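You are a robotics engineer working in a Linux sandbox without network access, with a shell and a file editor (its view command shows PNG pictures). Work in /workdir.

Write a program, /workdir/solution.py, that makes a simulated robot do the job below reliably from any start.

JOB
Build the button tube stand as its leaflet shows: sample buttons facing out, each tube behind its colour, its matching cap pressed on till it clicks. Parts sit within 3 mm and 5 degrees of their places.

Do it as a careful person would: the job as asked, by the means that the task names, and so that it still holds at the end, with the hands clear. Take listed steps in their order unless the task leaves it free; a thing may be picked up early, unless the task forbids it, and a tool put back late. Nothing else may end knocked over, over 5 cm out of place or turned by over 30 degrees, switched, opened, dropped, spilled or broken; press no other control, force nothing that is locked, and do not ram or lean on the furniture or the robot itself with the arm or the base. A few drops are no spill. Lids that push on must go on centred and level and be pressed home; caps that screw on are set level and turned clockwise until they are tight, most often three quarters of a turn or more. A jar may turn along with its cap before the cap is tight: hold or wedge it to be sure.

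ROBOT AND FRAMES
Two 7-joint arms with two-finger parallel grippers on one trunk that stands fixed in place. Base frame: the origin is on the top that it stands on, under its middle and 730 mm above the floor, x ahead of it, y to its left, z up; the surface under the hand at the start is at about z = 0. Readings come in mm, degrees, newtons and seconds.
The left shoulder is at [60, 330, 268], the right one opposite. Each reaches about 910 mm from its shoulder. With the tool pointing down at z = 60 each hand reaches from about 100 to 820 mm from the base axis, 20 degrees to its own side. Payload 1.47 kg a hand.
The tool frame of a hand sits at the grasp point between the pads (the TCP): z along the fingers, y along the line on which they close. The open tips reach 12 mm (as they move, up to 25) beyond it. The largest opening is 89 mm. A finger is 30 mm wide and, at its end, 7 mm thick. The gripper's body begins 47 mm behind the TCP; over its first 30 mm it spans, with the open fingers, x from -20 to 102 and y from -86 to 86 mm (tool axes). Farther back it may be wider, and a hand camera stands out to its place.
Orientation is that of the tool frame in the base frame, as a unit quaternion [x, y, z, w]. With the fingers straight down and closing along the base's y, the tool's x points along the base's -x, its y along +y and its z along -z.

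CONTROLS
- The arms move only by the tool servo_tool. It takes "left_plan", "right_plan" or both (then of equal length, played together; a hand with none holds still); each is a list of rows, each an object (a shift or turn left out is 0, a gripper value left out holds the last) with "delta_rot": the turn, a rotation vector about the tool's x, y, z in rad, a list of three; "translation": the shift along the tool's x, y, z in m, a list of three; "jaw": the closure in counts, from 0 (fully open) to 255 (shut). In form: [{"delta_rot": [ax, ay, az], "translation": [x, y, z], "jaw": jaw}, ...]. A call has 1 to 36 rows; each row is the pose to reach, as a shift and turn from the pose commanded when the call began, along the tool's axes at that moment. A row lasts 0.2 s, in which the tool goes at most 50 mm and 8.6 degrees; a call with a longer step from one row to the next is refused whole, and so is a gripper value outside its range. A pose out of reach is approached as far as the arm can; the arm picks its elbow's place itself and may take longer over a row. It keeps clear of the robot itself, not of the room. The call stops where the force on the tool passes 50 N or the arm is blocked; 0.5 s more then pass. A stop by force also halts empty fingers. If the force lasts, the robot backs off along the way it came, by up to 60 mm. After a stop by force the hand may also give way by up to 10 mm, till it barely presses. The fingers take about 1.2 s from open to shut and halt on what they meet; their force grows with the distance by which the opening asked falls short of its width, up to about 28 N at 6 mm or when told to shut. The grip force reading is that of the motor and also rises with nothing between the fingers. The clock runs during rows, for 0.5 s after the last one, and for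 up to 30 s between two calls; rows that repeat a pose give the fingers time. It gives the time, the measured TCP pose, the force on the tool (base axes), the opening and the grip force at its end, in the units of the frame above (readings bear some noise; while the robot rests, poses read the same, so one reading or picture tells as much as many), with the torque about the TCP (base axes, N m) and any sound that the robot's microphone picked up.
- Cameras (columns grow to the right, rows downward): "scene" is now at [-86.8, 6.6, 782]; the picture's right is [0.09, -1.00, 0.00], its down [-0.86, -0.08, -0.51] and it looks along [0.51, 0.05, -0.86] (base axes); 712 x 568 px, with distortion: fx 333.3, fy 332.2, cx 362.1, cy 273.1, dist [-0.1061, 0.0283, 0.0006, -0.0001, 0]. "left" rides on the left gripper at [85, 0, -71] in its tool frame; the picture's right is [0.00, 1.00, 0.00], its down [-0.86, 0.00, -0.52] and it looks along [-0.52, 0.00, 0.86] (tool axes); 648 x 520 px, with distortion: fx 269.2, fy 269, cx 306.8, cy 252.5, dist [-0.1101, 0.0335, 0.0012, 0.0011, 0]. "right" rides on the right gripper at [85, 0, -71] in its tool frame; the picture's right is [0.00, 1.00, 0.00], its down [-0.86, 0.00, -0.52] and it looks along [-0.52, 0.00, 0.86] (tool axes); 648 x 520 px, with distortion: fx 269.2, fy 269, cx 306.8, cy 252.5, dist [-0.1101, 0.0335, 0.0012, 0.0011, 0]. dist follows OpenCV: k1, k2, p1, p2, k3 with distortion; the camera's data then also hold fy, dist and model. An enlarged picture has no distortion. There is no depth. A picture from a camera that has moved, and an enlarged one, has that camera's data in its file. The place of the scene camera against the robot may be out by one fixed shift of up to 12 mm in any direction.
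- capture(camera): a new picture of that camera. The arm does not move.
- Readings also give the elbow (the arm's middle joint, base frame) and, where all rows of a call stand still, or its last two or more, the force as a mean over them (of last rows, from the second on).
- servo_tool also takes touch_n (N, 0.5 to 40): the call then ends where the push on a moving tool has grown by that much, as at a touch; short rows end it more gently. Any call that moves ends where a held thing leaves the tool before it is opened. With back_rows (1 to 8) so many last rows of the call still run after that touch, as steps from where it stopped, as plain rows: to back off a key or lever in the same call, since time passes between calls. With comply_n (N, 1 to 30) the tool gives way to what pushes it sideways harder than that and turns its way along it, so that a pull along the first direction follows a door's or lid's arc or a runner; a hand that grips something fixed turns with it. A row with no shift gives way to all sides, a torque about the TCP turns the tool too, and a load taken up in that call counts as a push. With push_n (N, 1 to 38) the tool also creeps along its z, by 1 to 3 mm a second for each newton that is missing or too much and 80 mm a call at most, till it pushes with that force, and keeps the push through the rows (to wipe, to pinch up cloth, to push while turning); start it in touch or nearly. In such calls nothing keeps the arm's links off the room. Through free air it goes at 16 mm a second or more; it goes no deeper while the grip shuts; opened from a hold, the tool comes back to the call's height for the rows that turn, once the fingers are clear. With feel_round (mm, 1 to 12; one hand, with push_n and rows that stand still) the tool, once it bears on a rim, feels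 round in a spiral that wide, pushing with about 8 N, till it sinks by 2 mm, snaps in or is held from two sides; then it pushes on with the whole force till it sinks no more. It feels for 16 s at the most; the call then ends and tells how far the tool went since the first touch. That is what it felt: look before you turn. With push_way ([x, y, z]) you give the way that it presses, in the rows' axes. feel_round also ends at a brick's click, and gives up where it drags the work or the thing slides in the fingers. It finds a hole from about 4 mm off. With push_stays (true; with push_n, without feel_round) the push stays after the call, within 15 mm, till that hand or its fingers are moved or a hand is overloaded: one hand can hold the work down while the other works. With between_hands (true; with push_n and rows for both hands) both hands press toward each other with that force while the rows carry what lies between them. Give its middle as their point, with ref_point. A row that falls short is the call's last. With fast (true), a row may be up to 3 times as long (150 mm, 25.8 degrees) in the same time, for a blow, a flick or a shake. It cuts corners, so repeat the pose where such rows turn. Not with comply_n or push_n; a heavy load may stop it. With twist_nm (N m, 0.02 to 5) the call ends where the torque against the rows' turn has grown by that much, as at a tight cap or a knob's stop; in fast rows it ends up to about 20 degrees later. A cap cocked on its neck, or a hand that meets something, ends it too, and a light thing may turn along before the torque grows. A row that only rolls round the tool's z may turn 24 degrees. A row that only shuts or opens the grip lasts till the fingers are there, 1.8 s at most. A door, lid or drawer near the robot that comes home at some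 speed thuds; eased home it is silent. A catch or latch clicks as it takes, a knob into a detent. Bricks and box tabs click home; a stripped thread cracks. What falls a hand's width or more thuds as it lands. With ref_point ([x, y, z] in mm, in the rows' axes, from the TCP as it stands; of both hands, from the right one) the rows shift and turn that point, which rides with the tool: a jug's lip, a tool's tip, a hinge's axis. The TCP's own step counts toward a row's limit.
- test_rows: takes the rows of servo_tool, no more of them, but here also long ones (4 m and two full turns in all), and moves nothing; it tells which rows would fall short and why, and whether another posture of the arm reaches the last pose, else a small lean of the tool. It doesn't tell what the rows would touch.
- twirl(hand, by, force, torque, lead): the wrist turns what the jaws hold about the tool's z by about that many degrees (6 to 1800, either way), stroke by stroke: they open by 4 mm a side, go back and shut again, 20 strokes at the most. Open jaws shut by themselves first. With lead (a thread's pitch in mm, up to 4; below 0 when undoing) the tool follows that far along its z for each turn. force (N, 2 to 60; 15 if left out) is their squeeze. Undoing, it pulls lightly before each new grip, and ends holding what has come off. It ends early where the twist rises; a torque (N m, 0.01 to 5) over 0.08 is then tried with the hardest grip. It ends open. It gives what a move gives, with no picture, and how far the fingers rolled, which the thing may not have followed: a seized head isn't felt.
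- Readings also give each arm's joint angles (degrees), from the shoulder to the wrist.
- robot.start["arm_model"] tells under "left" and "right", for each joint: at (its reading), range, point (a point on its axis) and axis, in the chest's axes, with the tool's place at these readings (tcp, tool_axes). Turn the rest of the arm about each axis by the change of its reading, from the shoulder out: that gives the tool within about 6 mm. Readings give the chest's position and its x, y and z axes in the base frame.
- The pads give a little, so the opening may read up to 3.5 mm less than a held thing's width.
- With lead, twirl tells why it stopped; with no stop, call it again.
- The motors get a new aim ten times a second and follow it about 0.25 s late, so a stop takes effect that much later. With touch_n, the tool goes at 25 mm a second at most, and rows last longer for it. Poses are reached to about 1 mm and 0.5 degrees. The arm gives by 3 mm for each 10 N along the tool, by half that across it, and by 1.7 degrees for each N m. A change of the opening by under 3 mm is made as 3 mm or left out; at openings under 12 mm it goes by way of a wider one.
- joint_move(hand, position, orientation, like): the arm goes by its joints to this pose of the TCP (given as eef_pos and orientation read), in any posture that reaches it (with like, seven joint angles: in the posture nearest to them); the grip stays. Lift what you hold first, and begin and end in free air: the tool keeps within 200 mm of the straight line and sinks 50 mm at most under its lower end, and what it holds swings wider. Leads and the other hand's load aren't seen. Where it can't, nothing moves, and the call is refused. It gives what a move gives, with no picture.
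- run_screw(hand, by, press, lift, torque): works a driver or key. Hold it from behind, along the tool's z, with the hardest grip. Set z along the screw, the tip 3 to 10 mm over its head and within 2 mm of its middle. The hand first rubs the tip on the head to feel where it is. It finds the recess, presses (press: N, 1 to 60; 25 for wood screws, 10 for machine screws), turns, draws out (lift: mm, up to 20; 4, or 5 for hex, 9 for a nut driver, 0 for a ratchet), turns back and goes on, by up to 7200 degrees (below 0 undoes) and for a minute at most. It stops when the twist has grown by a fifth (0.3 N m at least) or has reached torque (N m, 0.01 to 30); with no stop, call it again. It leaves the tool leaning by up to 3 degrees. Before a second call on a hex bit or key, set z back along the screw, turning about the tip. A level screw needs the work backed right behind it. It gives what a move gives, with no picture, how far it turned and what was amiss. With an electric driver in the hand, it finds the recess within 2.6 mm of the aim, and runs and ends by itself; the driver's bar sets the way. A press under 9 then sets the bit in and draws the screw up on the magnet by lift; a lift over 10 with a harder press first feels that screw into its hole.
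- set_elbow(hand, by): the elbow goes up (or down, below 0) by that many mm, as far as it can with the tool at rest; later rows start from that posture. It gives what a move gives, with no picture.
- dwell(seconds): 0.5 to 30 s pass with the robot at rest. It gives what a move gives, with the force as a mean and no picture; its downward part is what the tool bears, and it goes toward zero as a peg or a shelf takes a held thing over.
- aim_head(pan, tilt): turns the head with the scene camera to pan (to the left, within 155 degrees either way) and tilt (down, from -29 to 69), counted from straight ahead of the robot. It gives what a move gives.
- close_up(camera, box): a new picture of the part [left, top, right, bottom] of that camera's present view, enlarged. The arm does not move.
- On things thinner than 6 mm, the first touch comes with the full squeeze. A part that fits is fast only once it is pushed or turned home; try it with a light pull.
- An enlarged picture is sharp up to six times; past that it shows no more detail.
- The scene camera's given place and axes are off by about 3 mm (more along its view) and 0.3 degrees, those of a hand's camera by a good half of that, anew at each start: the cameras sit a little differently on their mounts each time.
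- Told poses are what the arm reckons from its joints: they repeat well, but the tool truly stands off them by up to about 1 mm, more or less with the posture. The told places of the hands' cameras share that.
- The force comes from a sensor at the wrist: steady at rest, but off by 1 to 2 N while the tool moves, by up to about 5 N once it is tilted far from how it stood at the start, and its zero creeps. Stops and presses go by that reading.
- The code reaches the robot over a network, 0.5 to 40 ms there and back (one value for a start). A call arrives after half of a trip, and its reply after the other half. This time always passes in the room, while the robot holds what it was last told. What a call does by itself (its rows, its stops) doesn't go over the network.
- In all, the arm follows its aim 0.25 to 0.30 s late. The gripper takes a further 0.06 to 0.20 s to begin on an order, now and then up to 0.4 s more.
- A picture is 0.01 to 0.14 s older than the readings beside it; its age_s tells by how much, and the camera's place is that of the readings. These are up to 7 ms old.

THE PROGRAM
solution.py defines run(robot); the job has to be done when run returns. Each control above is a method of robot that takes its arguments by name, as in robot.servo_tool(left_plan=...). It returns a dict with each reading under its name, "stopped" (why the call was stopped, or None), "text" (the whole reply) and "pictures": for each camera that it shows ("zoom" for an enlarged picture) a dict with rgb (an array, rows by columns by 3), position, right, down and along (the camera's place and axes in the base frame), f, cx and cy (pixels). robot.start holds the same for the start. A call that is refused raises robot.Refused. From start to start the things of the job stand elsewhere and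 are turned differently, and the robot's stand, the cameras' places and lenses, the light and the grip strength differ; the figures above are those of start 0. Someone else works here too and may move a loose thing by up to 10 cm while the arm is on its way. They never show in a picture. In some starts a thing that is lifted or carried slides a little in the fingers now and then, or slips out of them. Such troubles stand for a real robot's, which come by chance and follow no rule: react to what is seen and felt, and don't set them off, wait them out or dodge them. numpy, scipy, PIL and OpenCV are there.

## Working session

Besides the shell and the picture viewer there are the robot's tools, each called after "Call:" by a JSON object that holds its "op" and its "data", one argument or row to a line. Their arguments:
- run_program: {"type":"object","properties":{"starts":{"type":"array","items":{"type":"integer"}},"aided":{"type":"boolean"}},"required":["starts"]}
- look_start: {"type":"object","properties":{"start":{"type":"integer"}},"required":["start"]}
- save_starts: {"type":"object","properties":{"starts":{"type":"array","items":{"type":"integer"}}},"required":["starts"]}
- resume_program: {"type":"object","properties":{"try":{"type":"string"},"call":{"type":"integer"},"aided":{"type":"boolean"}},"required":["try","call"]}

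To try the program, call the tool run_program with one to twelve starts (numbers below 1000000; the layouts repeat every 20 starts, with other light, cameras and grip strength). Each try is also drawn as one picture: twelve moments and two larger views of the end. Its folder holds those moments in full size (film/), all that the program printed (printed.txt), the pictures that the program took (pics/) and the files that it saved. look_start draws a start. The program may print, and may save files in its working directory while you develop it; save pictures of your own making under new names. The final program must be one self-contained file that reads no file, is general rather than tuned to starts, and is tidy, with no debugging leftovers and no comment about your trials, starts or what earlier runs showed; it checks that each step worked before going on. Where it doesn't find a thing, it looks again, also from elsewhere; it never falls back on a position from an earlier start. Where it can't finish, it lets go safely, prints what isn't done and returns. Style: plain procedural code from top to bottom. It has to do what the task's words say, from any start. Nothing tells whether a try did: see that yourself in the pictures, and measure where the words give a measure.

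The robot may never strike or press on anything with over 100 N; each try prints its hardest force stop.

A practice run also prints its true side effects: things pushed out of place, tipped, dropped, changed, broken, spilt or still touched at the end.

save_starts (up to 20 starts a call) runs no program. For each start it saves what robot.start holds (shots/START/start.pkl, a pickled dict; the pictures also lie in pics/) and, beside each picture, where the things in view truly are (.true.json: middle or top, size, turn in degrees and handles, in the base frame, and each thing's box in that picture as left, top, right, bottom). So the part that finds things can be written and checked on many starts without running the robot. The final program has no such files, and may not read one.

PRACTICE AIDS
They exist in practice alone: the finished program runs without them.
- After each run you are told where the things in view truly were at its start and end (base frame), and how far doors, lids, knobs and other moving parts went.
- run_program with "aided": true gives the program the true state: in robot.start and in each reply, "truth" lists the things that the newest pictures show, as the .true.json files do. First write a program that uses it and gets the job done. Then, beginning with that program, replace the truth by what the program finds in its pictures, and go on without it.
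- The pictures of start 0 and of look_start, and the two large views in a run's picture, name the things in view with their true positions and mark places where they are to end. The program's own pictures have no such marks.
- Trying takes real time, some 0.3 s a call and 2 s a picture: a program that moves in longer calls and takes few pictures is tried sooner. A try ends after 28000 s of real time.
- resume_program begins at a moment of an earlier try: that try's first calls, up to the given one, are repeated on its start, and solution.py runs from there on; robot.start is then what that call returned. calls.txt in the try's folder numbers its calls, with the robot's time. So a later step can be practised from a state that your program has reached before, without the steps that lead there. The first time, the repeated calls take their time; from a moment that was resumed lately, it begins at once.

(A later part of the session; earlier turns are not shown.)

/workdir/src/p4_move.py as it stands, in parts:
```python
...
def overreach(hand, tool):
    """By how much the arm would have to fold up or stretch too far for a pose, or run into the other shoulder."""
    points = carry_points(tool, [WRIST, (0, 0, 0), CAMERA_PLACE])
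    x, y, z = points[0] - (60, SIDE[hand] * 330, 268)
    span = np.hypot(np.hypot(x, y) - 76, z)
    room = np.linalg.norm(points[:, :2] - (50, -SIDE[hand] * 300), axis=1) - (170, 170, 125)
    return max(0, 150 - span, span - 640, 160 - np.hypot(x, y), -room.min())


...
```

```bash
cd /workdir && sed -i 's/return max(0, 150 - span/return max(0, 142 - span/' src/p4_move.py && grep -n "^  250 r" runs/040_start61/log.txt; awk '/^  232 /,/^  262 /' runs/040_start61/log.txt | cut -c1-220; grep -E "^25[0-2] " runs/040_start61/calls.txt | cut -c1-400
```

```text
373:  250 r 672.7 joint at [ 418.9 -267.2  381.3] hd 301.0 ln 10.2 F [-0.1, 0.2, -0.2] w 88.1 J [   9  -19    6  111   -8   91 -107]  stopped (right hand): the arm was blocked (forearm on something outsid 
  232 r 620.4 joint at [ 300.  -450.6  329.7] hd 270.1 ln 0.0 F [0.0, 0.1, 0.0] w 88.1 J [ -27  -41    0  135    0   86 -117]   
  233 l 624.4 joint at [331.   50.1 219.7] hd 180.0 ln 0.1 F [0.1, 0.6, 0.1] w 88.1 J [ 46 -15   0 134   0  61  46]   
  234 l 625.1 servo at [330.6  50.  219.8] hd 179.9 ln 0.1 F [0.4, 0.1, -0.1] w 88.1 J [ 46 -15   0 134   0  61  46]   
   pic 235 069_end_piece_build_in_left
   track base sup 0.89 moved [ 0.09  0.12 -0.  ] no truth
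  236 l 629.6 joint at [299.9 450.3 330.6] hd 90.2 ln 0.3 F [0.2, 0.2, 0.0] w 88.3 J [ -27  -41    0  135    0   86 -117]   
  237 r 632.4 joint at [229.2 307.7 219.7] hd 270.0 ln 0.4 F [-0.1, 0.0, 0.3] w 88.1 J [ 74  42   2  58  -1  80 -14]   
  238 r 633.1 servo at [230.1 307.  220.1] hd 269.9 ln 0.2 F [-0.1, -0.1, 0.0] w 88.1 J [ 74  41   2  60  -1  79 -14]   
   pic 239 070_end_piece_relocate_right
  240 r 636.2 servo at [229.7 272.3 219.9] hd 180.1 ln 0.2 F [0.0, 0.5, 0.0] w 88.1 J [ 82  32 -11  75   6  74  71]   
   pic 241 071_end_piece_relocate_right
  242 r 639.2 servo at [230.4 240.4 220.8] hd 97.9 ln 0.0 F [-0.6, 0.2, 0.6] w 88.1 J [ 94  27 -26  85  12  71 148]   
   pic 243 072_end_piece_relocate_right
  244 r 645.2 joint at [ 300.3 -449.8  329.9] hd 270.0 ln 0.1 F [-0.3, 0.1, -0.2] w 88.1 J [ -27  -41    0  135    0   86 -117]   
   pic 245 073_end_piece_relocate_scene
   search end piece merit 0.51 (array([166.33, 272.05,   5.61]), array([ 90.04,  -0.03, -26.61])) err [ 0.33  0.05 -0.39] yaw -49.61 tilt 90.0/90
   !! relocate end piece True
   !! found_in_seat end piece False
   grip (False, np.float64(66.0), np.float64(16.0), np.float64(-11.9))
   REFUSED joint_move it found no way there; nothing moved
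  246 l 664.4 joint at [239.5 376.1 264. ] hd 171.4 ln 20.2 F [0.6, 0.5, -0.3] w 88.1 J [ -9 -42  -7 144   0  97 -24]   
   REFUSED joint_move it found no way there; nothing moved
   !! pick end piece False
   !! take end piece False
  247 l 666.9 servo at [331.2  49.2 220.2] hd 180.1 ln 0.2 F [0.2, 0.2, -0.2] w 88.1 J [ -1 -21  44 133  16  63  33]   
   pic 248 074_end_piece_build_in_left
   track base sup 0.89 moved [-0.01  0.28 -0.  ] no truth
  249 l 670.9 joint at [299.9 450.5 329.4] hd 89.8 ln 0.1 F [0.4, 0.3, -0.1] w 88.1 J [ -27  -42    0  135    0   86 -117]   
  250 r 672.7 joint at [ 418.9 -267.2  381.3] hd 301.0 ln 10.2 F [-0.1, 0.2, -0.2] w 88.1 J [   9  -19    6  111   -8   91 -107]  stopped (right hand): the arm was blocked (forearm on something outsid 
   pic 251 075_end_piece_relocate_right
  252 r 673.9 joint at [ 420.  -265.2  381.7] hd 298.9 ln 9.8 F [-0.2, -0.3, 0.0] w 88.1 J [   9  -19    6  111   -7   91 -105]  stopped (right hand): the arm was blocked (forearm on something outsid 
   pic 253 076_end_piece_relocate_right
   REFUSED joint_move it found no way there; nothing moved
  254 r 676.4 joint at [319.8  -0.7 296.3] hd 18.9 ln 6.0 F [0.0, 0.1, 0.0] w 88.1 J [  53  -10    2  117   -6   75 -143]   
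   REFUSED joint_move it found no way there; nothing moved
   pic 255 077_end_piece_relocate_right
  256 r 679.6 joint at [ 300.  -449.6  330. ] hd 269.8 ln 0.2 F [-0.1, 0.2, 0.2] w 88.1 J [ -27  -42    0  135    0   86 -117]   
   pic 257 078_end_piece_relocate_scene
   search end piece merit 0.38 (array([166.64, 272.66,   4.76]), array([ 90.22,   0.29, -26.44])) err [ 0.64  0.66 -1.24] yaw -49.44 tilt 90.2/90
  258 l 696.6 joint at [371.5 439.9 259.8] hd 179.9 ln 0.3 F [0.3, 0.4, -0.5] w 88.1 J [-19 -28   0 138   0  70 -19]   
  259 l 697.3 servo at [371.3 440.  259.9] hd 179.8 ln 0.3 F [0.3, 0.4, -0.5] w 88.1 J [-19 -28   0 138   0  70 -20]   
   pic 260 079_end_piece_relocate_left
  261 l 700.2 servo at [372.2 181.  259.7] hd 179.8 ln 0.3 F [0.2, 0.1, 0.2] w 88.1 J [ -5 -28  26 136  13  71  14]   
   pic 262 080_end_piece_relocate_left
  263 l 704.4 joint at [300.6 449.9 330.3] hd 89.9 ln 0.2 F [0.4, 0.4, 0.1] w 88.1 J [ -27  -41    0  135    0   86 -117]   
  264 r 708.1 joint at [371.1 -78.8 259.3] hd 179.9 ln 0.3 F [-0.3, 0.2, -0.1] w 88.1 J [ 38 -14   1 127   0  68  39]   
  265 r 708.9 servo at [371.3 -79.2 259.5] hd 179.9 ln 0.3 F [-0.3, 0.4, 0.1] w 88.1 J [ 38 -14   1 127   0  68  39]   
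   pic 266 081_end_piece_relocate_right
  267 r 711.0 servo at [ 371.7 -339.9  260.2] hd 180.0 ln 0.4 F [0.1, -0.1, 0.1] w 88.1 J [ 24 -35 -21 141 -12  73  10]   
   pic 268 082_end_piece_relocate_right
  269 r 714.3 joint at [ 300.9 -450.1  330.1] hd 269.8 ln 0.3 F [-0.2, 0.4, 0.1] w 88.1 J [ -27  -41    0  135    0   86 -117]   
   pic 270 083_end_piece_relocate_scene
   search end piece merit 0.51 (array([166.54, 272.16,   5.  ]), array([ 89.04,  -2.42, -26.09])) err [ 0.54  0.16 -1.  ] yaw -49.09 tilt 89.0/90
  271 r 739.2 joint at [230.1 307.5 219.6] hd 270.2 ln 0.2 F [-0.3, 0.2, 0.4] w 88.1 J [ 74  42   2  59  -1  80 -15]   
  272 r 740.0 servo at [230.9 307.3 219.9] hd 270.2 ln 0.2 F [-0.1, 0.0, 0.0] w 88.1 J [ 74  41   2  59  -1  80 -15]   
   pic 273 084_end_piece_relocate_right
  274 r 743.0 servo at [230.6 272.4 220.2] hd 179.8 ln 0.3 F [-0.1, 0.2, 0.3] w 88.1 J [ 83  32 -12  75   6  74  71]   
   pic 275 085_end_piece_relocate_right
  276 r 746.1 servo at [229.9 240.4 220. ] hd 98.3 ln 0.1 F [-0.3, 0.2, -0.2] w 88.1 J [ 94  27 -26  85  12  71 148]   
   pic 277 086_end_piece_relocate_right
  278 r 752.0 joint at [ 300.1 -449.5  330. ] hd 270.0 ln 0.3 F [0.0, 0.2, 0.0] w 88.1 J [ -27  -42    0  136    0   86 -117]   
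   pic 279 087_end_piece_relocate_scene
   search end piece merit 0.49 (array([166.24, 271.94,   5.7 ]), array([ 89.86,   1.32, -26.54])) err [ 0.24 -0.06 -0.3 ] yaw -49.54 tilt 89.9/90
   !! relocate end piece True
   !! found_in_seat end piece False
   grip (False, np.float64(66.0), np.float64(19.0), np.float64(-16.6))
   !! make_room False
   REFUSED joint_move it found no way there; nothing moved
  280 r 769.4 joint at [229.3 -68.6 263.9] hd 254.0 ln 0.2 F [-0.1, 0.2, 0.0] w 88.1 J [ 55 -33   2 141   1  72 -18]   
   REFUSED joint_move it found no way there; nothing moved
  281 r 772.1 joint at [ 300.5 -449.7  330.6] hd 270.2 ln 0.1 F [-0.1, 0.3, 0.4] w 88.1 J [ -27  -41    0  135    0   86 -117]   
   !! drag
   !! take end piece False
  282 l 776.0 joint at [330.7  49.7 219.9] hd 179.8 ln 0.2 F [0.0, 0.5, -0.1] w 88.1 J [ 46 -15   0 134   0  61  46]   
  283 l 776.8 servo at [330.8  50.  220.1] hd 179.8 ln 0.2 F [-0.1, 0.6, -0.1] w 88.1 J [ 46 -15   0 134   0  61  46]   
   pic 284 088_end_piece_build_in_left
   track base sup 0.88 moved [-0.43 -0.08 -0.  ] no truth
  285 l 781.0 joint at [299.8 450.2 330.2] hd 90.2 ln 0.3 F [0.2, 0.4, 0.1] w 88.1 J [ -27  -42    0  135    0   86 -117]   
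  286 r 783.8 joint at [229.3 307.5 219.9] hd 269.8 ln 0.1 F [-0.5, -0.3, -0.1] w 88.1 J [ 74  41   2  60  -1  79 -14]   
  287 r 784.6 servo at [230.2 307.5 220.5] hd 269.8 ln 0.0 F [0.0, 0.3, 0.1] w 88.1 J [ 74  41   2  59  -1  79 -14]   
   pic 288 089_end_piece_relocate_right
  289 r 787.6 servo at [230.2 272.2 219.8] hd 179.7 ln 0.3 F [-0.1, 0.3, -0.2] w 88.1 J [ 82  32 -12  75   6  74  71]   
   pic 290 090_end_piece_relocate_right
  291 r 790.7 servo at [230.6 239.7 219.9] hd 97.2 ln 0.1 F [0.0, 0.0, 0.0] w 88.1 J [ 94  27 -26  85  12  71 148]   
   pic 292 091_end_piece_relocate_right
  293 r 796.6 joint at [ 299.9 -449.6  330.1] hd 269.9 ln 0.2 F [-0.2, 0.2, 0.0] w 88.1 J [ -27  -42    0  135    0   86 -117]   
   pic 294 092_end_piece_relocate_scene
   search end piece merit 0.50 (array([166.13, 271.92,   6.17]), array([ 90.2 ,   0.35, -26.53])) err [ 0.13 -0.08  0.17] yaw -49.53 tilt 90.2/90
   !! relocate end piece True
   !! found_in_seat end piece False
== holed plate
  295 l 814.9 joint at [405.6  51.5 204.9] hd 90.2 ln 0.3 F [0.0, 0.8, 0.2] w 88.1 J [ 36  -3   3 125   0  59 -51]   
  296 l 815.9 servo at [406.2  51.1 155.1] hd 90.2 ln 0.3 F [0.0, 0.8, -0.1] w 68.1 J [ 36   1   3 129   0  50 -51]   
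  297 l 819.7 servo at [405.6  51.4  74.4] hd 90.2 ln 0.3 F [-0.2, 0.9, 0.0] w 68.1 J [ 36  10   3 134  -1  37 -50] {'touch_n': 6}  
   pic 298 093_holed_plate_pick_left
   track holed plate sup 0.91 moved [-0.45 -0.76 -0.  ] err [ 0.08 -0.02 -0.  ] yaw -0.04 tilt 0.0/0
  299 l 820.8 servo at [404.5  50.2  74.1] hd 90.2 ln 0.3 F [-0.2, 0.7, 0.1] w 68.1 J [ 36  10   3 134  -1  37 -50]   
  300 l 823.6 servo at [405.1  49.3  39.1] hd 89.7 ln 0.4 F [-0.2, 0.9, 0.0] w 68.1 J [ 35  14   4 134  -2  31 -50] {'touch_n': 6}  
  301 l 825.5 servo at [405.   49.3  39.1] hd 89.7 ln 0.4 F [-0.3, 0.6, 0.7] w 52.0 J [ 35  14   4 134  -2  31 -50]   
  302 l 827.2 servo at [405.4  49.9 127.5] hd 89.7 ln 0.3 F [0.1, 0.6, -0.9] w 52.0 J [ 34   4   4 131   0  46 -51]   
   !! DROP holed plate row 0
  303 l 828.2 servo at [373.2  49.5 125.8] hd 90.2 ln 0.1 F [0.0, 0.5, 0.2] w 68.3 J [ 36  -1   6 136   0  45 -48]   thud
   pic 306 094_holed_plate_set_in_left
   hold holed plate [ 0.19  0.   13.11] err [-21.56  -1.7   86.69] yaw 1.15 tilt 0.5/0
   track base sup 0.89 moved [-0.03 -0.66 -0.  ] no truth
  307 l 832.7 servo at [302.4  49.5 125.8] hd 90.0 ln 0.1 F [0.5, 0.3, 0.6] w 68.3 J [ 39 -10  10 146   2  44 -43]   
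  309 l 836.2 servo at [302.5  49.3  88.3] hd 89.9 ln 0.0 F [0.1, 0.8, 0.1] w 68.3 J [ 39  -5  10 148   2  36 -42] {'touch_n': 5}  
  311 l 839.1 servo at [302.4  49.5  88.1] hd 89.9 ln 0.0 F [0.1, 0.7, 0.2] w 65.1 J [ 39  -5  10 148   2  36 -42]   
  312 l 840.3 servo at [302.6  49.6 133.4] hd 89.9 ln 0.2 F [0.1, 0.6, 0.5] w 65.1 J [ 39 -11  10 146   3  45 -43]   
   pic 313 095_holed_plate_set_in_left
   track base sup 0.89 moved [-0.17 -0.15 -0.  ] no truth
   !! set_in holed plate False
   check holed plate False err [-92.53  -1.63  52.  ] yaw 0.95 tilt 0.0/0
  314 l 841.4 servo at [302.2  50.1 156. ] hd 89.9 ln 0.2 F [0.4, 0.4, 0.0] w 65.1 J [ 43 -14   6 144   2  50 -42]   
  315 l 844.6 servo at [330.4  49.  219.7] hd 180.0 ln 0.2 F [0.3, 0.5, 0.0] w 88.3 J [ 30 -15  15 134   4  61  42]   
   pic 316 096_holed_plate_build_in_left
   track base sup 0.91 moved [ 0.32  0.57 -0.  ] no truth
  317 l 848.8 joint at [300.3 450.3 330.8] hd 89.9 ln 0.0 F [0.4, 0.7, -0.1] w 88.3 J [ -27  -42    0  135    0   86 -117]   
  318 r 851.2 joint at [302.6  84.4 219.8] hd 269.9 ln 0.2 F [-0.1, 0.1, -0.2] w 88.1 J [ 55   3   4 115   0  62 -30]   
  319 r 852.0 servo at [303.   84.3 219.8] hd 269.9 ln 0.0 F [0.0, 0.0, 0.0] w 88.1 J [ 55   3   4 115   0  62 -30]   
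   pic 320 097_holed_plate_relocate_right
  321 r 855.0 servo at [337.6  49.1 220.1] hd 180.0 ln 0.2 F [-0.6, 0.2, -0.1] w 88.1 J [ 51   0   2 118   0  62  54]   
   pic 322 098_holed_plate_relocate_right
  323 r 858.1 servo at [302.9  14.4 219.6] hd 90.2 ln 0.2 F [-0.2, 0.4, -0.4] w 88.1 J [ 55  -8   0 128   0  61 145]   
   pic 324 099_holed_plate_relocate_right
  325 r 864.0 joint at [ 300.1 -449.6  330.5] hd 269.8 ln 0.2 F [-0.4, 0.5, -0.2] w 88.1 J [ -27  -42    0  135    0   86 -117]   
   pic 326 100_holed_plate_relocate_scene
   search holed plate merit 0.80 (array([395.34,  51.17,  26.  ]), array([ -0.  ,   0.  , 178.58])) err [0.34 0.17 0.  ] yaw -0.42 tilt 0.0/0
  327 l 884.5 joint at [396.2  17.2 220.3] hd 90.0 ln 0.0 F [0.2, 0.7, 0.1] w 88.3 J [ 39  -1   4 120   0  62 -47]   
  328 l 886.1 servo at [395.4  15.7 220.3] hd 89.9 ln 0.0 F [0.1, 0.5, 0.2] w 88.3 J [ 39  -1   4 120   0  62 -47]   
   pic 329 101_holed_plate_relocate_left
  330 l 889.2 servo at [430.6  50.9 219.9] hd 180.2 ln 0.1 F [0.2, 0.5, -0.1] w 88.3 J [ 34   0   2 119   0  62  37]   
   pic 331 102_holed_plate_relocate_left
  332 l 892.2 servo at [395.2  86.6 220. ] hd 270.0 ln 0.3 F [0.3, 0.6, 0.2] w 88.3 J [ 34 -10   2 129   1  61 125]   
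   pic 333 103_holed_plate_relocate_left
  334 l 897.8 joint at [299.7 450.1 330. ] hd 89.8 ln 0.2 F [0.2, 0.5, -0.1] w 88.3 J [ -27  -41    0  135    0   86 -117]   
   pic 335 104_holed_plate_relocate_scene
   search holed plate merit 0.73 (array([395.29,  51.06,  26.  ]), array([ -0.  ,   0.  , 178.53])) err [ 0.29  0.06 -0.  ] yaw -0.47 tilt 0.0/0
   !! relocate holed plate True
   !! found_in_seat holed plate False
   grip (True, 68, np.float64(6.3), np.float64(19.2))
  336 l 917.1 joint at [395.3  50.2 205. ] hd 88.7 ln 0.1 F [0.2, 0.7, 0.3] w 88.3 J [ 38  -5   2 126   0  59 -52]   
  337 l 918.1 servo at [395.9  50.9 154.7] hd 88.7 ln 0.1 F [0.1, 0.4, 0.0] w 68.3 J [ 37  -1   2 131   0  50 -52]   
  338 l 921.9 servo at [395.1  51.2  73.9] hd 88.7 ln 0.1 F [0.3, 0.4, 0.2] w 68.3 J [ 37   8   3 135   0  36 -51] {'touch_n': 6}  
   pic 339 105_holed_plate_pick_left
   track holed plate sup 0.92 moved [-0.42 -0.19 -0.12] err [-0.13 -0.14 -0.12] yaw -0.57 tilt 0.1/0
  340 l 923.0 servo at [395.1  51.2  74. ] hd 88.2 ln 0.1 F [0.3, 0.4, 0.1] w 68.3 J [ 37   8   3 135   0  36 -52]   
  341 l 924.9 servo at [394.8  51.   38.7] hd 88.2 ln 0.2 F [0.1, 0.7, 0.0] w 68.3 J [ 37  13   3 136  -1  31 -51] {'touch_n': 6}  
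  342 l 926.9 servo at [394.4  51.3  38.8] hd 88.2 ln 0.2 F [0.2, 0.7, 0.1] w 52.0 J [ 37  13   3 136  -1  31 -51]   
   by_top True
  343 l 928.4 servo at [394.4  50.7 126.8] hd 88.7 ln 0.1 F [0.2, 0.7, -0.7] w 52.0 J [ 36   2   4 133   0  45 -51]   
  344 l 929.2 servo at [372.9  50.  126.3] hd 89.7 ln 0.1 F [0.1, 0.5, -0.9] w 52.0 J [ 37  -1   5 136   0  44 -49]   
   pic 345 106_holed_plate_set_in_left
   hold holed plate [ 0.09  0.02 12.86] err [-0.09 -0.12 -0.56] yaw -0.34 tilt 0.4/0
   track base sup 0.91 moved [-0.18 -0.31 -0.  ] no truth
  346 l 930.7 servo at [301.9  50.3 125.7] hd 89.7 ln 0.1 F [0.2, 0.9, -0.5] w 52.0 J [ 40 -10   9 146   2  44 -43]   
  347 l 931.5 servo at [303.3  49.3 126.7] hd 89.7 ln 0.2 F [0.1, 0.7, -0.7] w 52.0 J [ 40 -10   9 146   2  44 -43]   
  348 l 933.6 servo at [303.1  49.5  88.7] hd 89.7 ln 0.6 F [0.1, 1.3, 1.3] w 52.0 J [ 40  -5   9 148   2  36 -43] {'touch_n': 5}  
  349 l 934.7 servo at [303.1  49.3  88. ] hd 90.2 ln 0.2 F [0.0, 0.7, 0.1] w 66.0 J [ 40  -5   9 148   2  36 -42]   
  350 l 935.9 servo at [302.5  49.5 133.2] hd 90.2 ln 0.2 F [-0.1, 0.9, 0.3] w 66.0 J [ 40 -11   9 146   3  45 -43]   
   pic 351 107_holed_plate_set_in_left
   track base sup 0.91 moved [-0.28 -0.18 -0.  ] no truth
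   !! set_in holed plate False
   check holed plate False err [ 0.33 -1.55 18.  ] yaw -0.09 tilt 0.0/7
  352 l 937.0 servo at [302.7  49.6 155.5] hd 90.2 ln 0.2 F [0.0, 0.6, 0.0] w 66.0 J [ 43 -13   6 144   2  50 -42]   
  353 l 940.0 servo at [330.4  48.5 220.2] hd 180.2 ln 0.3 F [0.0, 0.9, 0.0] w 88.1 J [ 30 -15  15 133   4  61  43]   
   pic 354 108_holed_plate_build_in_left
   track base sup 0.78 moved [ 0.42  0.26 -0.  ] no truth
  355 l 944.2 joint at [300.2 450.2 330.1] hd 90.2 ln 0.1 F [0.1, 0.6, 0.5] w 88.1 J [ -27  -41    0  135    0   86 -117]   
  356 r 947.5 joint at [303.7  84.2 219.8] hd 270.0 ln 0.2 F [-0.4, 0.1, -0.1] w 88.1 J [ 52   3   8 115   0  62 -30]   
  357 r 949.0 servo at [302.9  84.1 219.7] hd 270.0 ln 0.2 F [-0.2, 0.2, -0.1] w 88.1 J [ 52   2   8 116   0  62 -30]   
< truncated lines 173-181 >
... ln 0.2 F [0.0, 1.1, 0.0] w 88.1 J [-19 -29  -1 139   0  70 -19]   
  366 l 982.3 servo at [370.8 439.6 259.9] hd 179.9 ln 0.3 F [-0.1, 0.9, 0.0] w 88.1 J [-19 -29  -1 139   0  70 -19]   
   pic 367 113_holed_plate_relocate_left
  368 l 984.4 servo at [371.  179.5 260.3] hd 180.0 ln 0.2 F [0.3, 0.9, 0.2] w 88.1 J [ -5 -29  26 136  12  71  14]   
   pic 369 114_holed_plate_relocate_left
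  370 l 987.8 joint at [300.  450.2 330.6] hd 90.2 ln 0.2 F [0.1, 0.9, 0.1] w 88.1 J [ -27  -42    0  135    0   86 -117]   
  371 r 991.5 joint at [370.8 -80.1 259.9] hd 180.1 ln 0.3 F [-0.4, 0.1, 0.1] w 88.1 J [ 38 -15   1 127   0  68  39]   
  372 r 992.3 servo at [370.8 -80.5 259.9] hd 180.1 ln 0.3 F [0.0, 0.2, -0.1] w 88.1 J [ 38 -15   1 127   0  68  39]   
   pic 373 115_holed_plate_relocate_right
  374 r 995.1 servo at [ 370.6 -339.7  259.5] hd 180.1 ln 0.3 F [-0.3, 0.4, -0.2] w 88.1 J [ 24 -35 -21 141 -12  73  10]   
   pic 375 116_holed_plate_relocate_right
  376 r 999.3 joint at [ 300.4 -450.   330.2] hd 270.1 ln 0.2 F [-0.1, 0.3, -0.1] w 88.1 J [ -27  -41    1  135    0   86 -117]   
   pic 377 117_holed_plate_relocate_scene
   search holed plate merit 0.44 (array([ 522.4 , -153.98,   41.86]), array([-168.42,   77.22,   11.84])) err [ 220.4  -204.98  -18.14] yaw 11.84 tilt 102.5/7
  378 r 1023.1 joint at [ 500.  -118.5  219.7] hd 270.1 ln 0.2 F [0.1, 0.4, -0.1] w 88.1 J [ 18   4   8 113  -1  63 -64]   
  379 r 1023.9 servo at [ 499.9 -118.9  219.5] hd 270.1 ln 0.2 F [-0.2, 0.5, -0.1] w 88.1 J [ 18   4   8 114   0  63 -64]   
   pic 380 118_holed_plate_relocate_right
  381 r 1027.0 servo at [ 500.6 -154.5  219.8] hd 179.8 ln 0.1 F [-0.4, 0.7, 0.0] w 88.1 J [ 17   2   4 117   0  62  22]   
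   pic 382 119_holed_plate_relocate_right
  383 r 1030.0 servo at [ 499.7 -189.7  219.9] hd 89.7 ln 0.1 F [-0.2, 0.5, 0.0] w 88.1 J [ 15  -1   3 120   0  61 108]   
   pic 384 120_holed_plate_relocate_right
  385 r 1035.2 joint at [ 299.9 -449.8  330.1] hd 270.0 ln 0.2 F [-0.2, 0.3, -0.4] w 88.1 J [ -27  -42    0  135    0   86 -117]   
   pic 386 121_holed_plate_relocate_scene
   search holed plate merit 0.37 (array([ 527.05, -154.42,   38.5 ]), array([ 163.42,  -84.35, -163.28])) err [ 225.05 -205.42  -21.5 ] yaw 16.72 tilt 95.4/7
  387 l 1053.5 joint at [330.4 439.3 259.7] hd 180.3 ln 0.3 F [0.1, 0.6, 0.3] w 88.1 J [-23 -37   0 144   0  73 -22]   
  388 l 1054.3 servo at [330.7 439.4 260.1] hd 180.0 ln 0.1 F [0.2, 0.8, 0.0] w 88.1 J [-23 -37   0 144   0  73 -22]   
   pic 389 122_holed_plate_relocate_left
  390 l 1057.2 servo at [331.  180.8 259.5] hd 180.1 ln 0.1 F [0.1, 0.8, 0.3] w 88.1 J [ -9 -39  30 141  19  75  10]   
   pic 391 123_holed_plate_relocate_left
  392 l 1060.6 joint at [300.  450.9 330.5] hd 90.3 ln 0.2 F [0.1, 0.5, -0.1] w 88.1 J [ -27  -41    0  135    0   86 -117]   
  393 r 1064.5 joint at [330.2 -79.9 259.8] hd 180.0 ln 0.2 F [-0.3, 0.4, -0.1] w 88.1 J [ 41 -21   2 132   1  69  42]   
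  394 r 1065.2 servo at [330.4 -80.3 259.9] hd 180.0 ln 0.2 F [-0.3, 0.3, 0.1] w 88.1 J [ 41 -21   2 132   1  69  42]   
   pic 395 124_holed_plate_relocate_right
  396 r 1067.4 servo at [ 330.7 -340.6  260. ] hd 180.0 ln 0.1 F [-0.2, 0.8, -0.1] w 88.1 J [ 26 -45 -22 146 -16  78  14]   
   pic 397 125_holed_plate_relocate_right
  398 r 1070.8 joint at [ 300.3 -450.1  330. ] hd 270.0 ln 0.1 F [-0.4, 0.4, -0.1] w 88.1 J [ -27  -42    0  135    0   86 -117]   
   pic 399 126_holed_plate_relocate_scene
   search holed plate merit 0.39 (array([303.97,  50.43,  74.4 ]), array([  0.2 ,   0.33, 179.51])) err [ 1.97 -0.57 14.4 ] yaw -0.49 tilt 0.4/7
  400 r 1097.0 joint at [303.8  85.7 219.9] hd 270.0 ln 0.1 F [-0.4, -0.2, -0.3] w 88.1 J [ 52   3   8 115  -1  62 -30]   
  401 r 1097.7 servo at [304.3  85.3 220.1] hd 270.0 ln 0.2 F [-0.3, 0.2, 0.1] w 88.1 J [ 52   3   8 115  -1  62 -30]   
   pic 402 127_holed_plate_relocate_right
  403 r 1100.8 servo at [339.2  50.7 219.3] hd 180.1 ln 0.2 F [-0.2, 0.4, 0.2] w 88.1 J [ 49   1   5 117   0  62  54]   
   pic 404 128_holed_plate_relocate_right
  405 r 1103.8 servo at [303.5  15.4 220.2] hd 90.2 ln 0.3 F [0.0, 1.0, -0.1] w 88.1 J [ 45  -9  10 128   2  61 143]   
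   pic 406 129_holed_plate_relocate_right
  407 r 1109.7 joint at [ 299.6 -450.2  329.7] hd 269.8 ln 0.1 F [-0.1, 0.5, 0.3] w 88.1 J [ -27  -42    0  135    0   86 -117]   
   pic 408 130_holed_plate_relocate_scene
   search holed plate merit 0.35 (array([302.61,  50.51,  77.71]), array([ 0.33,  1.45, -0.1 ])) err [ 0.61 -0.49 17.71] yaw -0.10 tilt 1.5/7
   PRINT I can't find the holed plate
   !! relocate holed plate False
== sample strip
  409 l 1128.0 joint at [488.1  50.2 205. ] hd 90.0 ln 0.2 F [-0.1, 0.6, 0.2] w 88.1 J [ 32   9   2 110  -1  61 -56]   
  410 l 1130.1 servo at [489.   50.3 155.1] hd 90.1 ln 0.2 F [-0.5, 0.8, 0.1] w 29.9 J [ 31  12   2 114  -1  53 -56]   
  411 l 1133.2 servo at [487.5  50.   90.5] hd 90.1 ln 0.2 F [-0.5, 0.5, -0.1] w 29.9 J [ 31  18   2 118  -1  44 -56] {'touch_n': 6}  
   pic 412 131_sample_strip_pick_left
   track sample strip sup 0.84 moved [-0.65  0.16  0.  ] err [-0.22  0.65  0.  ] yaw -0.07 tilt 0.0/0
  413 l 1134.2 servo at [487.5  50.8  90.7] hd 90.1 ln 0.2 F [-0.3, 0.5, -0.2] w 29.9 J [ 31  18   2 118  -1  44 -56]   
  414 l 1136.2 servo at [488.   51.   56.1] hd 90.1 ln 0.2 F [-0.3, 0.7, -0.1] w 29.9 J [ 31  22   2 119  -2  39 -56] {'touch_n': 6}  
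  415 l 1137.5 servo at [488.   51.1  56. ] hd 90.0 ln 0.2 F [-0.3, 0.7, 0.1] w 10.3 J [ 31  22   2 119  -2  39 -56]   
  416 l 1139.1 servo at [487.4  51.2 156.7] hd 90.1 ln 0.2 F [-0.1, 0.5, -0.7] w 10.3 J [ 30  12   3 114  -1  54 -56]   
   !! DROP sample strip row 2
  417 l 1140.7 servo at [346.6  50.4 156.4] hd 90.0 ln 0.3 F [-0.2, 0.4, -0.2] w 26.5 J [ 35  -8   9 138   2  50 -47]   
   !! set_in sample strip False
   check sample strip False err [-233.25   -0.2    10.  ] yaw -0.11 tilt 0.0/0
  420 l 1144.5 servo at [346.6  50.6 156.3] hd 90.0 ln 0.3 F [0.0, 0.5, -0.2] w 26.5 J [ 35  -8   9 138   2  50 -47]   
  422 l 1147.7 servo at [488.4  51.  155.1] hd 90.0 ln 0.2 F [-0.1, 0.3, -0.2] w 26.5 J [ 29  12   4 114  -1  54 -56]   
  424 l 1154.3 servo at [487.8  50.8  41. ] hd 90.0 ln 0.0 F [-0.6, 0.6, -0.1] w 26.5 J [ 32  24   1 119  -1  37 -56] {'touch_n': 5}  
  426 l 1157.0 servo at [487.8  50.9  40.8] hd 90.0 ln 0.1 F [-0.4, 0.6, -0.1] w 14.5 J [ 32  24   1 119  -1  37 -56]   
  427 l 1158.2 servo at [488.1  51.3  85.6] hd 90.0 ln 0.1 F [-0.5, 0.9, 0.1] w 14.5 J [ 32  19   2 118  -1  43 -56]   
  428 l 1159.3 servo at [488.3  50.8 154.8] hd 90.0 ln 0.2 F [-0.3, 0.8, -0.4] w 14.5 J [ 31  12   2 114   0  54 -57]   
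  429 l 1162.4 servo at [330.6  49.7 220.5] hd 180.0 ln 0.3 F [-0.2, 0.4, 0.2] w 88.1 J [ 36 -15  10 133   3  62  44]   
   pic 430 132_sample_strip_build_in_left
   track base sup 0.80 moved [-0.27  0.22 -0.  ] no truth
  431 l 1165.7 servo at [490.1  15.6 219.9] hd 89.8 ln 0.4 F [-0.2, 0.6, 0.0] w 88.1 J [ 31  13   5 103  -1  65 -53]   
   pic 432 133_sample_strip_relocate_left
  433 l 1168.7 servo at [499.7  50.9 219.5] hd 179.9 ln 0.2 F [0.0, 0.6, -0.1] w 88.1 J [ 35  10  -2 106   1  64  32]   
   pic 434 134_sample_strip_relocate_left
  435 l 1171.7 servo at [489.7  85.4 220.6] hd 269.8 ln 0.3 F [-0.3, 0.5, 0.0] w 88.1 J [ 37   5  -8 112   1  62 119]   
   pic 436 135_sample_strip_relocate_left
  437 l 1177.2 joint at [300.  449.6 329.9] hd 90.2 ln 0.2 F [-0.1, 0.4, 0.0] w 88.1 J [ -27  -42    1  135    0   86 -117]   
   pic 438 136_sample_strip_relocate_scene
   search sample strip merit 0.69 (array([384.07,  50.57,  25.  ]), array([ -0.25, -90.  ,   0.  ])) err [0.07 0.57 1.  ] yaw 0.00 tilt 90.0/90
  439 l 1192.1 joint at [384.1  16.3 220.8] hd 90.2 ln 0.2 F [-0.1, 0.6, 0.0] w 88.1 J [ 41  -3   3 122   0  62 -46]   
  440 l 1193.6 servo at [384.2  15.  219.5] hd 90.2 ln 0.2 F [-0.3, 0.4, -0.1] w 88.1 J [ 41  -3   3 121   0  61 -46]   
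   pic 441 137_sample_strip_relocate_left
  442 l 1196.7 servo at [419.   50.6 219.8] hd 179.9 ln 0.3 F [-0.4, 0.5, 0.2] w 88.1 J [ 35  -2   2 121   0  61  37]   
   pic 443 138_sample_strip_relocate_left
  444 l 1199.7 servo at [383.7  85.7 220.2] hd 270.1 ln 0.2 F [0.0, 0.3, 0.2] w 88.1 J [ 33 -12   4 131   1  61 126]   
   pic 445 139_sample_strip_relocate_left
  446 l 1205.3 joint at [299.6 449.6 330.2] hd 89.8 ln 0.2 F [-0.2, 0.5, 0.3] w 88.1 J [ -27  -42    0  135    0   86 -117]   
   pic 447 140_sample_strip_relocate_scene
   search sample strip merit 0.75 (array([384.11,  50.67,  25.  ]), array([ -0.24, -90.  ,   0.  ])) err [0.11 0.67 1.  ] yaw 0.00 tilt 90.0/90
   !! relocate sample strip True
   !! found_in_seat sample strip False
   grip (False, np.float64(58.0), np.float64(0.0), np.float64(-26.7))
  448 l 1218.4 joint at [391.1 212.9 204.4] hd 89.7 ln 15.0 F [-0.4, 0.5, 0.4] w 88.1 J [ 26 -10  -8 130   3  74 -74]   
  449 l 1220.1 servo at [390.7 213.7 154.5] hd 89.7 ln 15.0 F [-0.7, 0.4, 0.2] w 0.0 J [ 25  -6  -8 134   4  66 -75]   
  450 l 1225.3 servo at [390.9 213.6  40.3] hd 89.7 ln 15.1 F [-0.5, 0.5, 0.2] w 0.0 J [ 25   8  -7 140   7  46 -79] {'touch_n': 5}  
  451 r 1229.0 joint at [ 382.8 -111.5  204.8] hd 179.8 ln 0.2 F [-0.1, 0.6, -0.1] w 88.1 J [ 33 -14   1 135   0  59  34]   
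  452 r 1230.8 servo at [ 383.1 -112.1  155. ] hd 179.8 ln 0.2 F [-0.4, 0.2, 0.0] w 0.0 J [ 33 -10   1 140   0  49  34]   
  453 r 1235.9 servo at [ 383.4 -112.3   41.1] hd 179.8 ln 0.2 F [-0.4, 0.5, -0.1] w 0.0 J [ 32   6   2 146  -1  28  35] {'touch_n': 5}  
  454 l 1236.8 servo at [391.4 205.3  40.3] hd 89.7 ln 15.0 F [-0.4, 0.6, 0.3] w 0.0 J [ 25   9  -7 140   8  46 -78] {'touch_n': 4}  
  455 r 1237.7 servo at [ 383.3 -104.2   40.9] hd 179.8 ln 0.2 F [-0.1, 0.3, 0.0] w 0.0 J [ 33   7   2 145  -1  28  36] {'touch_n': 4}  
  456 l 1239.2 servo at [390.9 204.8  40.4] hd 90.3 ln 15.2 F [-0.2, 11.0, 2.0] w 0.0 J [ 25   9  -7 140   8  46 -77] {'push_n': 10}  
  456 r 1239.2 servo at [ 383.2 -103.    40.8] hd 179.5 ln 0.5 F [-1.1, -8.3, 3.1] w 0.0 J [ 33   7   2 144  -1  29  36] {'push_n': 10}  
  457 l 1242.4 servo at [390.5 204.3 144.6] hd 90.2 ln 15.1 F [-0.1, 9.6, -0.4] w 0.0 J [ 25  -4  -6 135   4  64 -74] {'push_n': 10}  
  457 r 1242.4 servo at [ 382.6 -103.3  144.3] hd 179.7 ln 0.6 F [-0.4, -9.0, -0.4] w 0.0 J [ 32  -7   3 140   0  48  36] {'push_n': 10}  
  458 l 1244.2 servo at [411.2 204.4 145.5] hd 90.2 ln 15.2 F [-0.2, 9.9, -0.4] w 0.0 J [ 24  -1  -7 130   5  65 -75] {'push_n': 10}  
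  458 r 1244.2 servo at [ 405.6 -103.5  144.4] hd 179.7 ln 0.6 F [-0.5, -9.2, -0.4] w 0.0 J [ 31  -4   2 136   0  48  34] {'push_n': 10}  
  459 l 1247.3 servo at [411.8 205.2  43.7] hd 90.3 ln 15.2 F [-0.3, 12.1, -0.7] w 0.0 J [ 24  11  -6 135   7  48 -78] {'push_n': 10}  
  459 r 1247.3 servo at [ 407.4 -102.2   53.2] hd 179.5 ln 0.7 F [-5.7, -13.3, 19.9] w 0.0 J [ 31   8   2 140  -2  32  35] {'push_n': 10}  
  460 l 1248.5 servo at [410.9 214.5  44. ] hd 89.8 ln 15.0 F [-0.2, 0.4, 0.0] w 0.0 J [ 23  11  -6 136   7  48 -80] {'touch_n': 6}  
  461 r 1249.7 servo at [ 405.6 -114.    44.6] hd 179.9 ln 0.1 F [0.0, 0.2, -0.1] w 0.0 J [ 30   8   2 142  -1  30  33] {'touch_n': 6}  
  462 l 1251.7 servo at [410.5 215.7 205.1] hd 89.8 ln 14.9 F [0.0, 0.7, 0.1] w 0.0 J [ 22  -6  -6 126   4  75 -76]   
  463 l 1253.4 joint at [299.  450.1 329.7] hd 89.8 ln 0.3 F [-0.2, 0.5, 0.0] w 0.0 J [ -27  -42    0  136    0   86 -117]   
  464 r 1255.4 servo at [ 406.  -114.   205.3] hd 180.0 ln 0.1 F [-0.5, 0.5, -0.1] w 0.0 J [ 29 -10   3 132   0  58  32]   
  465 r 1259.1 joint at [ 299.9 -450.6  330. ] hd 269.7 ln 0.1 F [0.1, 0.4, -0.1] w 0.0 J [ -27  -41    0  135    0   86 -117]   
   !! lift_by_ends
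   !! take sample strip False
  466 l 1263.0 joint at [330.2  49.4 219.5] hd 179.7 ln 0.3 F [-0.2, 0.8, -0.3] w 0.0 J [ 46 -15   0 134   0  61  46]   
  467 l 1266.2 servo at [330.1  49.3 220.5] hd 180.1 ln 0.2 F [-0.2, 0.7, 0.0] w 88.1 J [ 46 -15   0 134   0  61  46]   
   pic 468 141_sample_strip_build_in_left
   track base sup 0.80 moved [ 0.31  0.16 -0.  ] no truth
  469 l 1269.4 servo at [405.7  15.9 220.2] hd 89.8 ln 0.4 F [-0.4, 0.5, -0.2] w 88.1 J [ 48   0  -6 118   0  62 -48]   
   pic 470 142_sample_strip_relocate_left
  471 l 1272.6 servo at [440.5  51.3 219.8] hd 180.1 ln 0.1 F [-0.5, 0.6, -0.5] w 88.1 J [ 43   1  -7 117   0  62  36]   
   pic 472 143_sample_strip_relocate_left
  473 l 1275.6 servo at [405.1  86.3 219.2] hd 270.2 ln 0.3 F [-0.1, 0.3, -0.2] w 88.1 J [ 45  -9  -9 128  -2  60 127]   
   pic 474 144_sample_strip_relocate_left
  475 l 1281.2 joint at [300.3 449.7 330.3] hd 90.3 ln 0.2 F [-0.2, 0.5, 0.0] w 88.1 J [ -27  -42    0  135    0   86 -117]   
   pic 476 145_sample_strip_relocate_scene
   search sample strip merit 0.81 (array([408.48,  57.38,  28.13]), array([  0.53, -77.4 ,  -0.13])) err [0.04 0.38 0.18] yaw -0.13 tilt 77.4/78
   !! relocate sample strip True
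   !! found_in_seat sample strip False
   grip (False, np.float64(58.0), np.float64(11.9), np.float64(12.1))
  477 r 1298.9 joint at [420.7 -17.4 204.6] hd 90.5 ln 12.5 F [-0.2, 0.2, 0.1] w 0.0 J [ 28  10  10 107   6  73 125]   
  478 r 1300.2 servo at [421.4 -17.8 155.1] hd 90.5 ln 12.4 F [-0.1, 0.1, -0.1] w 58.0 J [ 28  14  10 112   6  65 125]   
CRASH Traceback (most recent call last):
  File "solution.py", line 1543, in run
    if build_in(job,part): part.pose,part.seated=seat_of(job,part),True
       ~~~~~~~~^^^^^^^^^^
  File "solution.py", line 1537, in build_in
    return _b2(job,part)
  File "solution.py", line 1509, in build_in
    return _build_in(job,part)
  File "solution.py", line 1415, in build_in
    if take(job, part) and set_in(job, part):
       ~~~~^^^^^^^^^^^
  File "solution.py", line 1487, in g
    r=f(*a,**k)
  File "solution.py", line 1226, in take
    if not pick(job, part, grip.hand, grip):
           ~~~~^^^^^^^^^^^^^^^^^^^^^^^^^^^^
  File "solution.py", line 1487, in g
    r=f(*a,**k)
  File "solution.py", line 1026, in pick
    if travel(job, hand, part.pose @ hover, grip.opening):
       ~~~~~~^^^^^^^^^^^^^^^^^^^^^^^^^^^^^^^^^^^^^^^^^^^^
  File "solution.py", line 748, in travel
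    return arrived and (goal[2, 3] >= TRAVEL or move(job, hand, goal, touch_n=6))
                                                ~~~~^^^^^^^^^^^^^^^^^^^^^^^^^^^^
  File "solution.py", line 672, in move
    play(job, hand, rows, goal, **options)
    ~~~~^^^^^^^^^^^^^^^^^^^^^^^^^^^^^^^^^^
  File "solution.py", line 1531, in play
    _play(job,hand,rows,goal,**o)
    ~~~~~^^^^^^^^^^^^^^^^^^^^^^^^
  File "solution.py", line 644, in play
    command(job, "servo_tool", **{hand + "_plan": rows}, **options)
    ~~~~~~~^^^^^^^^^^^^^^^^^^^^^^^^^^^^^^^^^^^^^^^^^^^^^^^^^^^^^^^^
  File "solution.py", line 1466, in command
    if job.now['clock']>_D.get('cap',1300): raise SystemError('time cap')
                                            ^^^^^^^^^^^^^^^^^^^^^^^^^^^^^
SystemError: time cap

250 672.7 s joint_move
251 672.7 s capture
252 673.9 s joint_move
```

```bash
cd /workdir && ls runs/040_start61 | grep -v pkl; ls runs/040_start61/film | head -20; grep -h "blocked" runs/0[23]*/log.txt | cut -c1-200 | head; grep -l "blocked" runs/0*/log.txt
```

```text
calls.txt
film
film.png
log.txt
pics
printed.txt
solution.py
00_0s.png
01_25s.png
02_79s.png
03_119s.png
04_208s.png
05_261s.png
06_395s.png
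07_526s.png
08_739s.png
09_931s.png
10_1218s.png
11_1300s.png
  126 l 262.4 servo at [484.4  33.8 216.1] hd 90.0 ln 40.0 F [-0.2, 0.3, 0.4] w 88.4 J [  8  48  34  58   0 112 -50]  stopped in row 13 (left hand): the arm was blocked (hand on something  
  127 l 263.3 servo at [493.9  23.4 195.8] hd 89.9 ln 41.0 F [-0.3, 0.5, 0.5] w 30.4 J [ 11  53  33  52  -1 113 -50]  stopped in row 3 (left hand): the arm was blocked (hand on something o 
  143 l 307.4 servo at [477.2  46.4 219.7] hd 247.3 ln 43.2 F [-0.2, 0.7, 0.6] w 88.4 J [-129  -62  116   46   53  136   82]  stopped in row 23 (left hand): the arm was blocked (hand on something  
  144 l 308.5 servo at [486.6  32.5 200.9] hd 254.8 ln 43.8 F [-0.3, 0.8, 0.4] w 34.3 J [-134  -65  118   39   58  136   92]  stopped in row 3 (left hand): the arm was blocked (hand on something o 
  145 l 310.2 joint at [473.2  33.  202.3] hd 254.6 ln 44.0 F [-0.3, 0.7, 0.4] w 30.8 J [-128  -63  116   48   56  135   88]  stopped (left hand): the arm was blocked (hand on something outside);  
  150 l 320.3 joint at [399.8   0.7 388.3] hd 158.4 ln 5.8 F [-0.6, 0.5, 0.6] w 30.8 J [-58 -37  70  93  40  97  -7]  stopped (left hand): the arm was blocked; the commanded pose is now th 
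  157 l 332.0 joint at [397.  255.2 394. ] hd 179.1 ln 12.8 F [-0.2, 0.5, 0.4] w 88.4 J [-50 -51  38 121  29  89 -19]  stopped (left hand): the arm was blocked; the commanded pose is now th 
  159 l 343.5 servo at [487.2  34.2 229.3] hd 100.3 ln 39.2 F [-0.5, 0.4, 0.2] w 88.4 J [ -5  55  61  61 -15 111 -32]  stopped in row 13 (left hand): the arm was blocked; the commanded pose 
  160 l 346.5 servo at [483.   24.9 205.8] hd 96.7 ln 41.1 F [-0.5, 0.4, 0.0] w 29.7 J [ 26  44   0  60  20 112 -57]  stopped in row 3 (left hand): the arm was blocked (hand on something o 
  175 l 386.6 servo at [487.   49.6 220.4] hd 244.2 ln 44.3 F [-0.9, 0.5, 0.7] w 88.4 J [-137  -65  120   34   56  140   84]  stopped in row 22 (left hand): the arm was blocked; the commanded pose 
runs/005_start0/log.txt
runs/018_start28/log.txt
runs/021_start34/log.txt
runs/025_start23/log.txt
runs/025_start24/log.txt
runs/028_start32/log.txt
runs/040_start59/log.txt
runs/040_start61/log.txt
runs/040_start62/log.txt
runs/040_start64/log.txt
runs/042_start0/log.txt
```

View /workdir/runs/040_start61/film/08_739s.png

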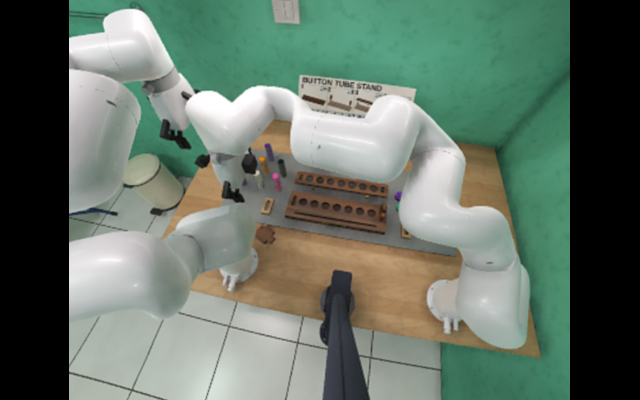

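```bash
cd /workdir && cat > solution.py <<'E'
import pickle
def run(robot):
    out=[]
    for pan,tilt in ((0,15),(-60,15),(60,15)):
        robot.aim_head(pan=pan,tilt=tilt)
        out.append(robot.capture(camera='scene')['pictures']['scene'])
    pickle.dump(out,open('up.pkl','wb'))
E
grep -h "blocked" runs/018_start28/log.txt runs/021_start34/log.txt runs/025_start2[34]/log.txt runs/028_start32/log.txt | cut -c1-60,110-230 | head -12
```

```text
  450 l 842.5 joint at [391.6  29.6 393. ] hd 151.9 ln 15.1  89 -16]  stopped (left hand): the arm was blocked; the commanded pose is now th 
  456 l 851.3 joint at [391.7  45.3 393.9] hd 153.2 ln 15.0  89 -16]  stopped (left hand): the arm was blocked; the commanded pose is now th 
  126 l 262.4 servo at [484.4  33.8 216.1] hd 90.0 ln 40.0 F12 -50]  stopped in row 13 (left hand): the arm was blocked (hand on something  
  127 l 263.3 servo at [493.9  23.4 195.8] hd 89.9 ln 41.0 F13 -50]  stopped in row 3 (left hand): the arm was blocked (hand on something o 
  143 l 307.4 servo at [477.2  46.4 219.7] hd 247.3 ln 43.2   53  136   82]  stopped in row 23 (left hand): the arm was blocked (hand on something  
  144 l 308.5 servo at [486.6  32.5 200.9] hd 254.8 ln 43.8   58  136   92]  stopped in row 3 (left hand): the arm was blocked (hand on something o 
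  145 l 310.2 joint at [473.2  33.  202.3] hd 254.6 ln 44.0   56  135   88]  stopped (left hand): the arm was blocked (hand on something outside);  
  150 l 320.3 joint at [399.8   0.7 388.3] hd 158.4 ln 5.8 F97  -7]  stopped (left hand): the arm was blocked; the commanded pose is now th 
  157 l 332.0 joint at [397.  255.2 394. ] hd 179.1 ln 12.8  89 -19]  stopped (left hand): the arm was blocked; the commanded pose is now th 
  159 l 343.5 servo at [487.2  34.2 229.3] hd 100.3 ln 39.2 111 -32]  stopped in row 13 (left hand): the arm was blocked; the commanded pose 
  160 l 346.5 servo at [483.   24.9 205.8] hd 96.7 ln 41.1 F12 -57]  stopped in row 3 (left hand): the arm was blocked (hand on something o 
  175 l 386.6 servo at [487.   49.6 220.4] hd 244.2 ln 44.3   56  140   84]  stopped in row 22 (left hand): the arm was blocked; the commanded pose 
```

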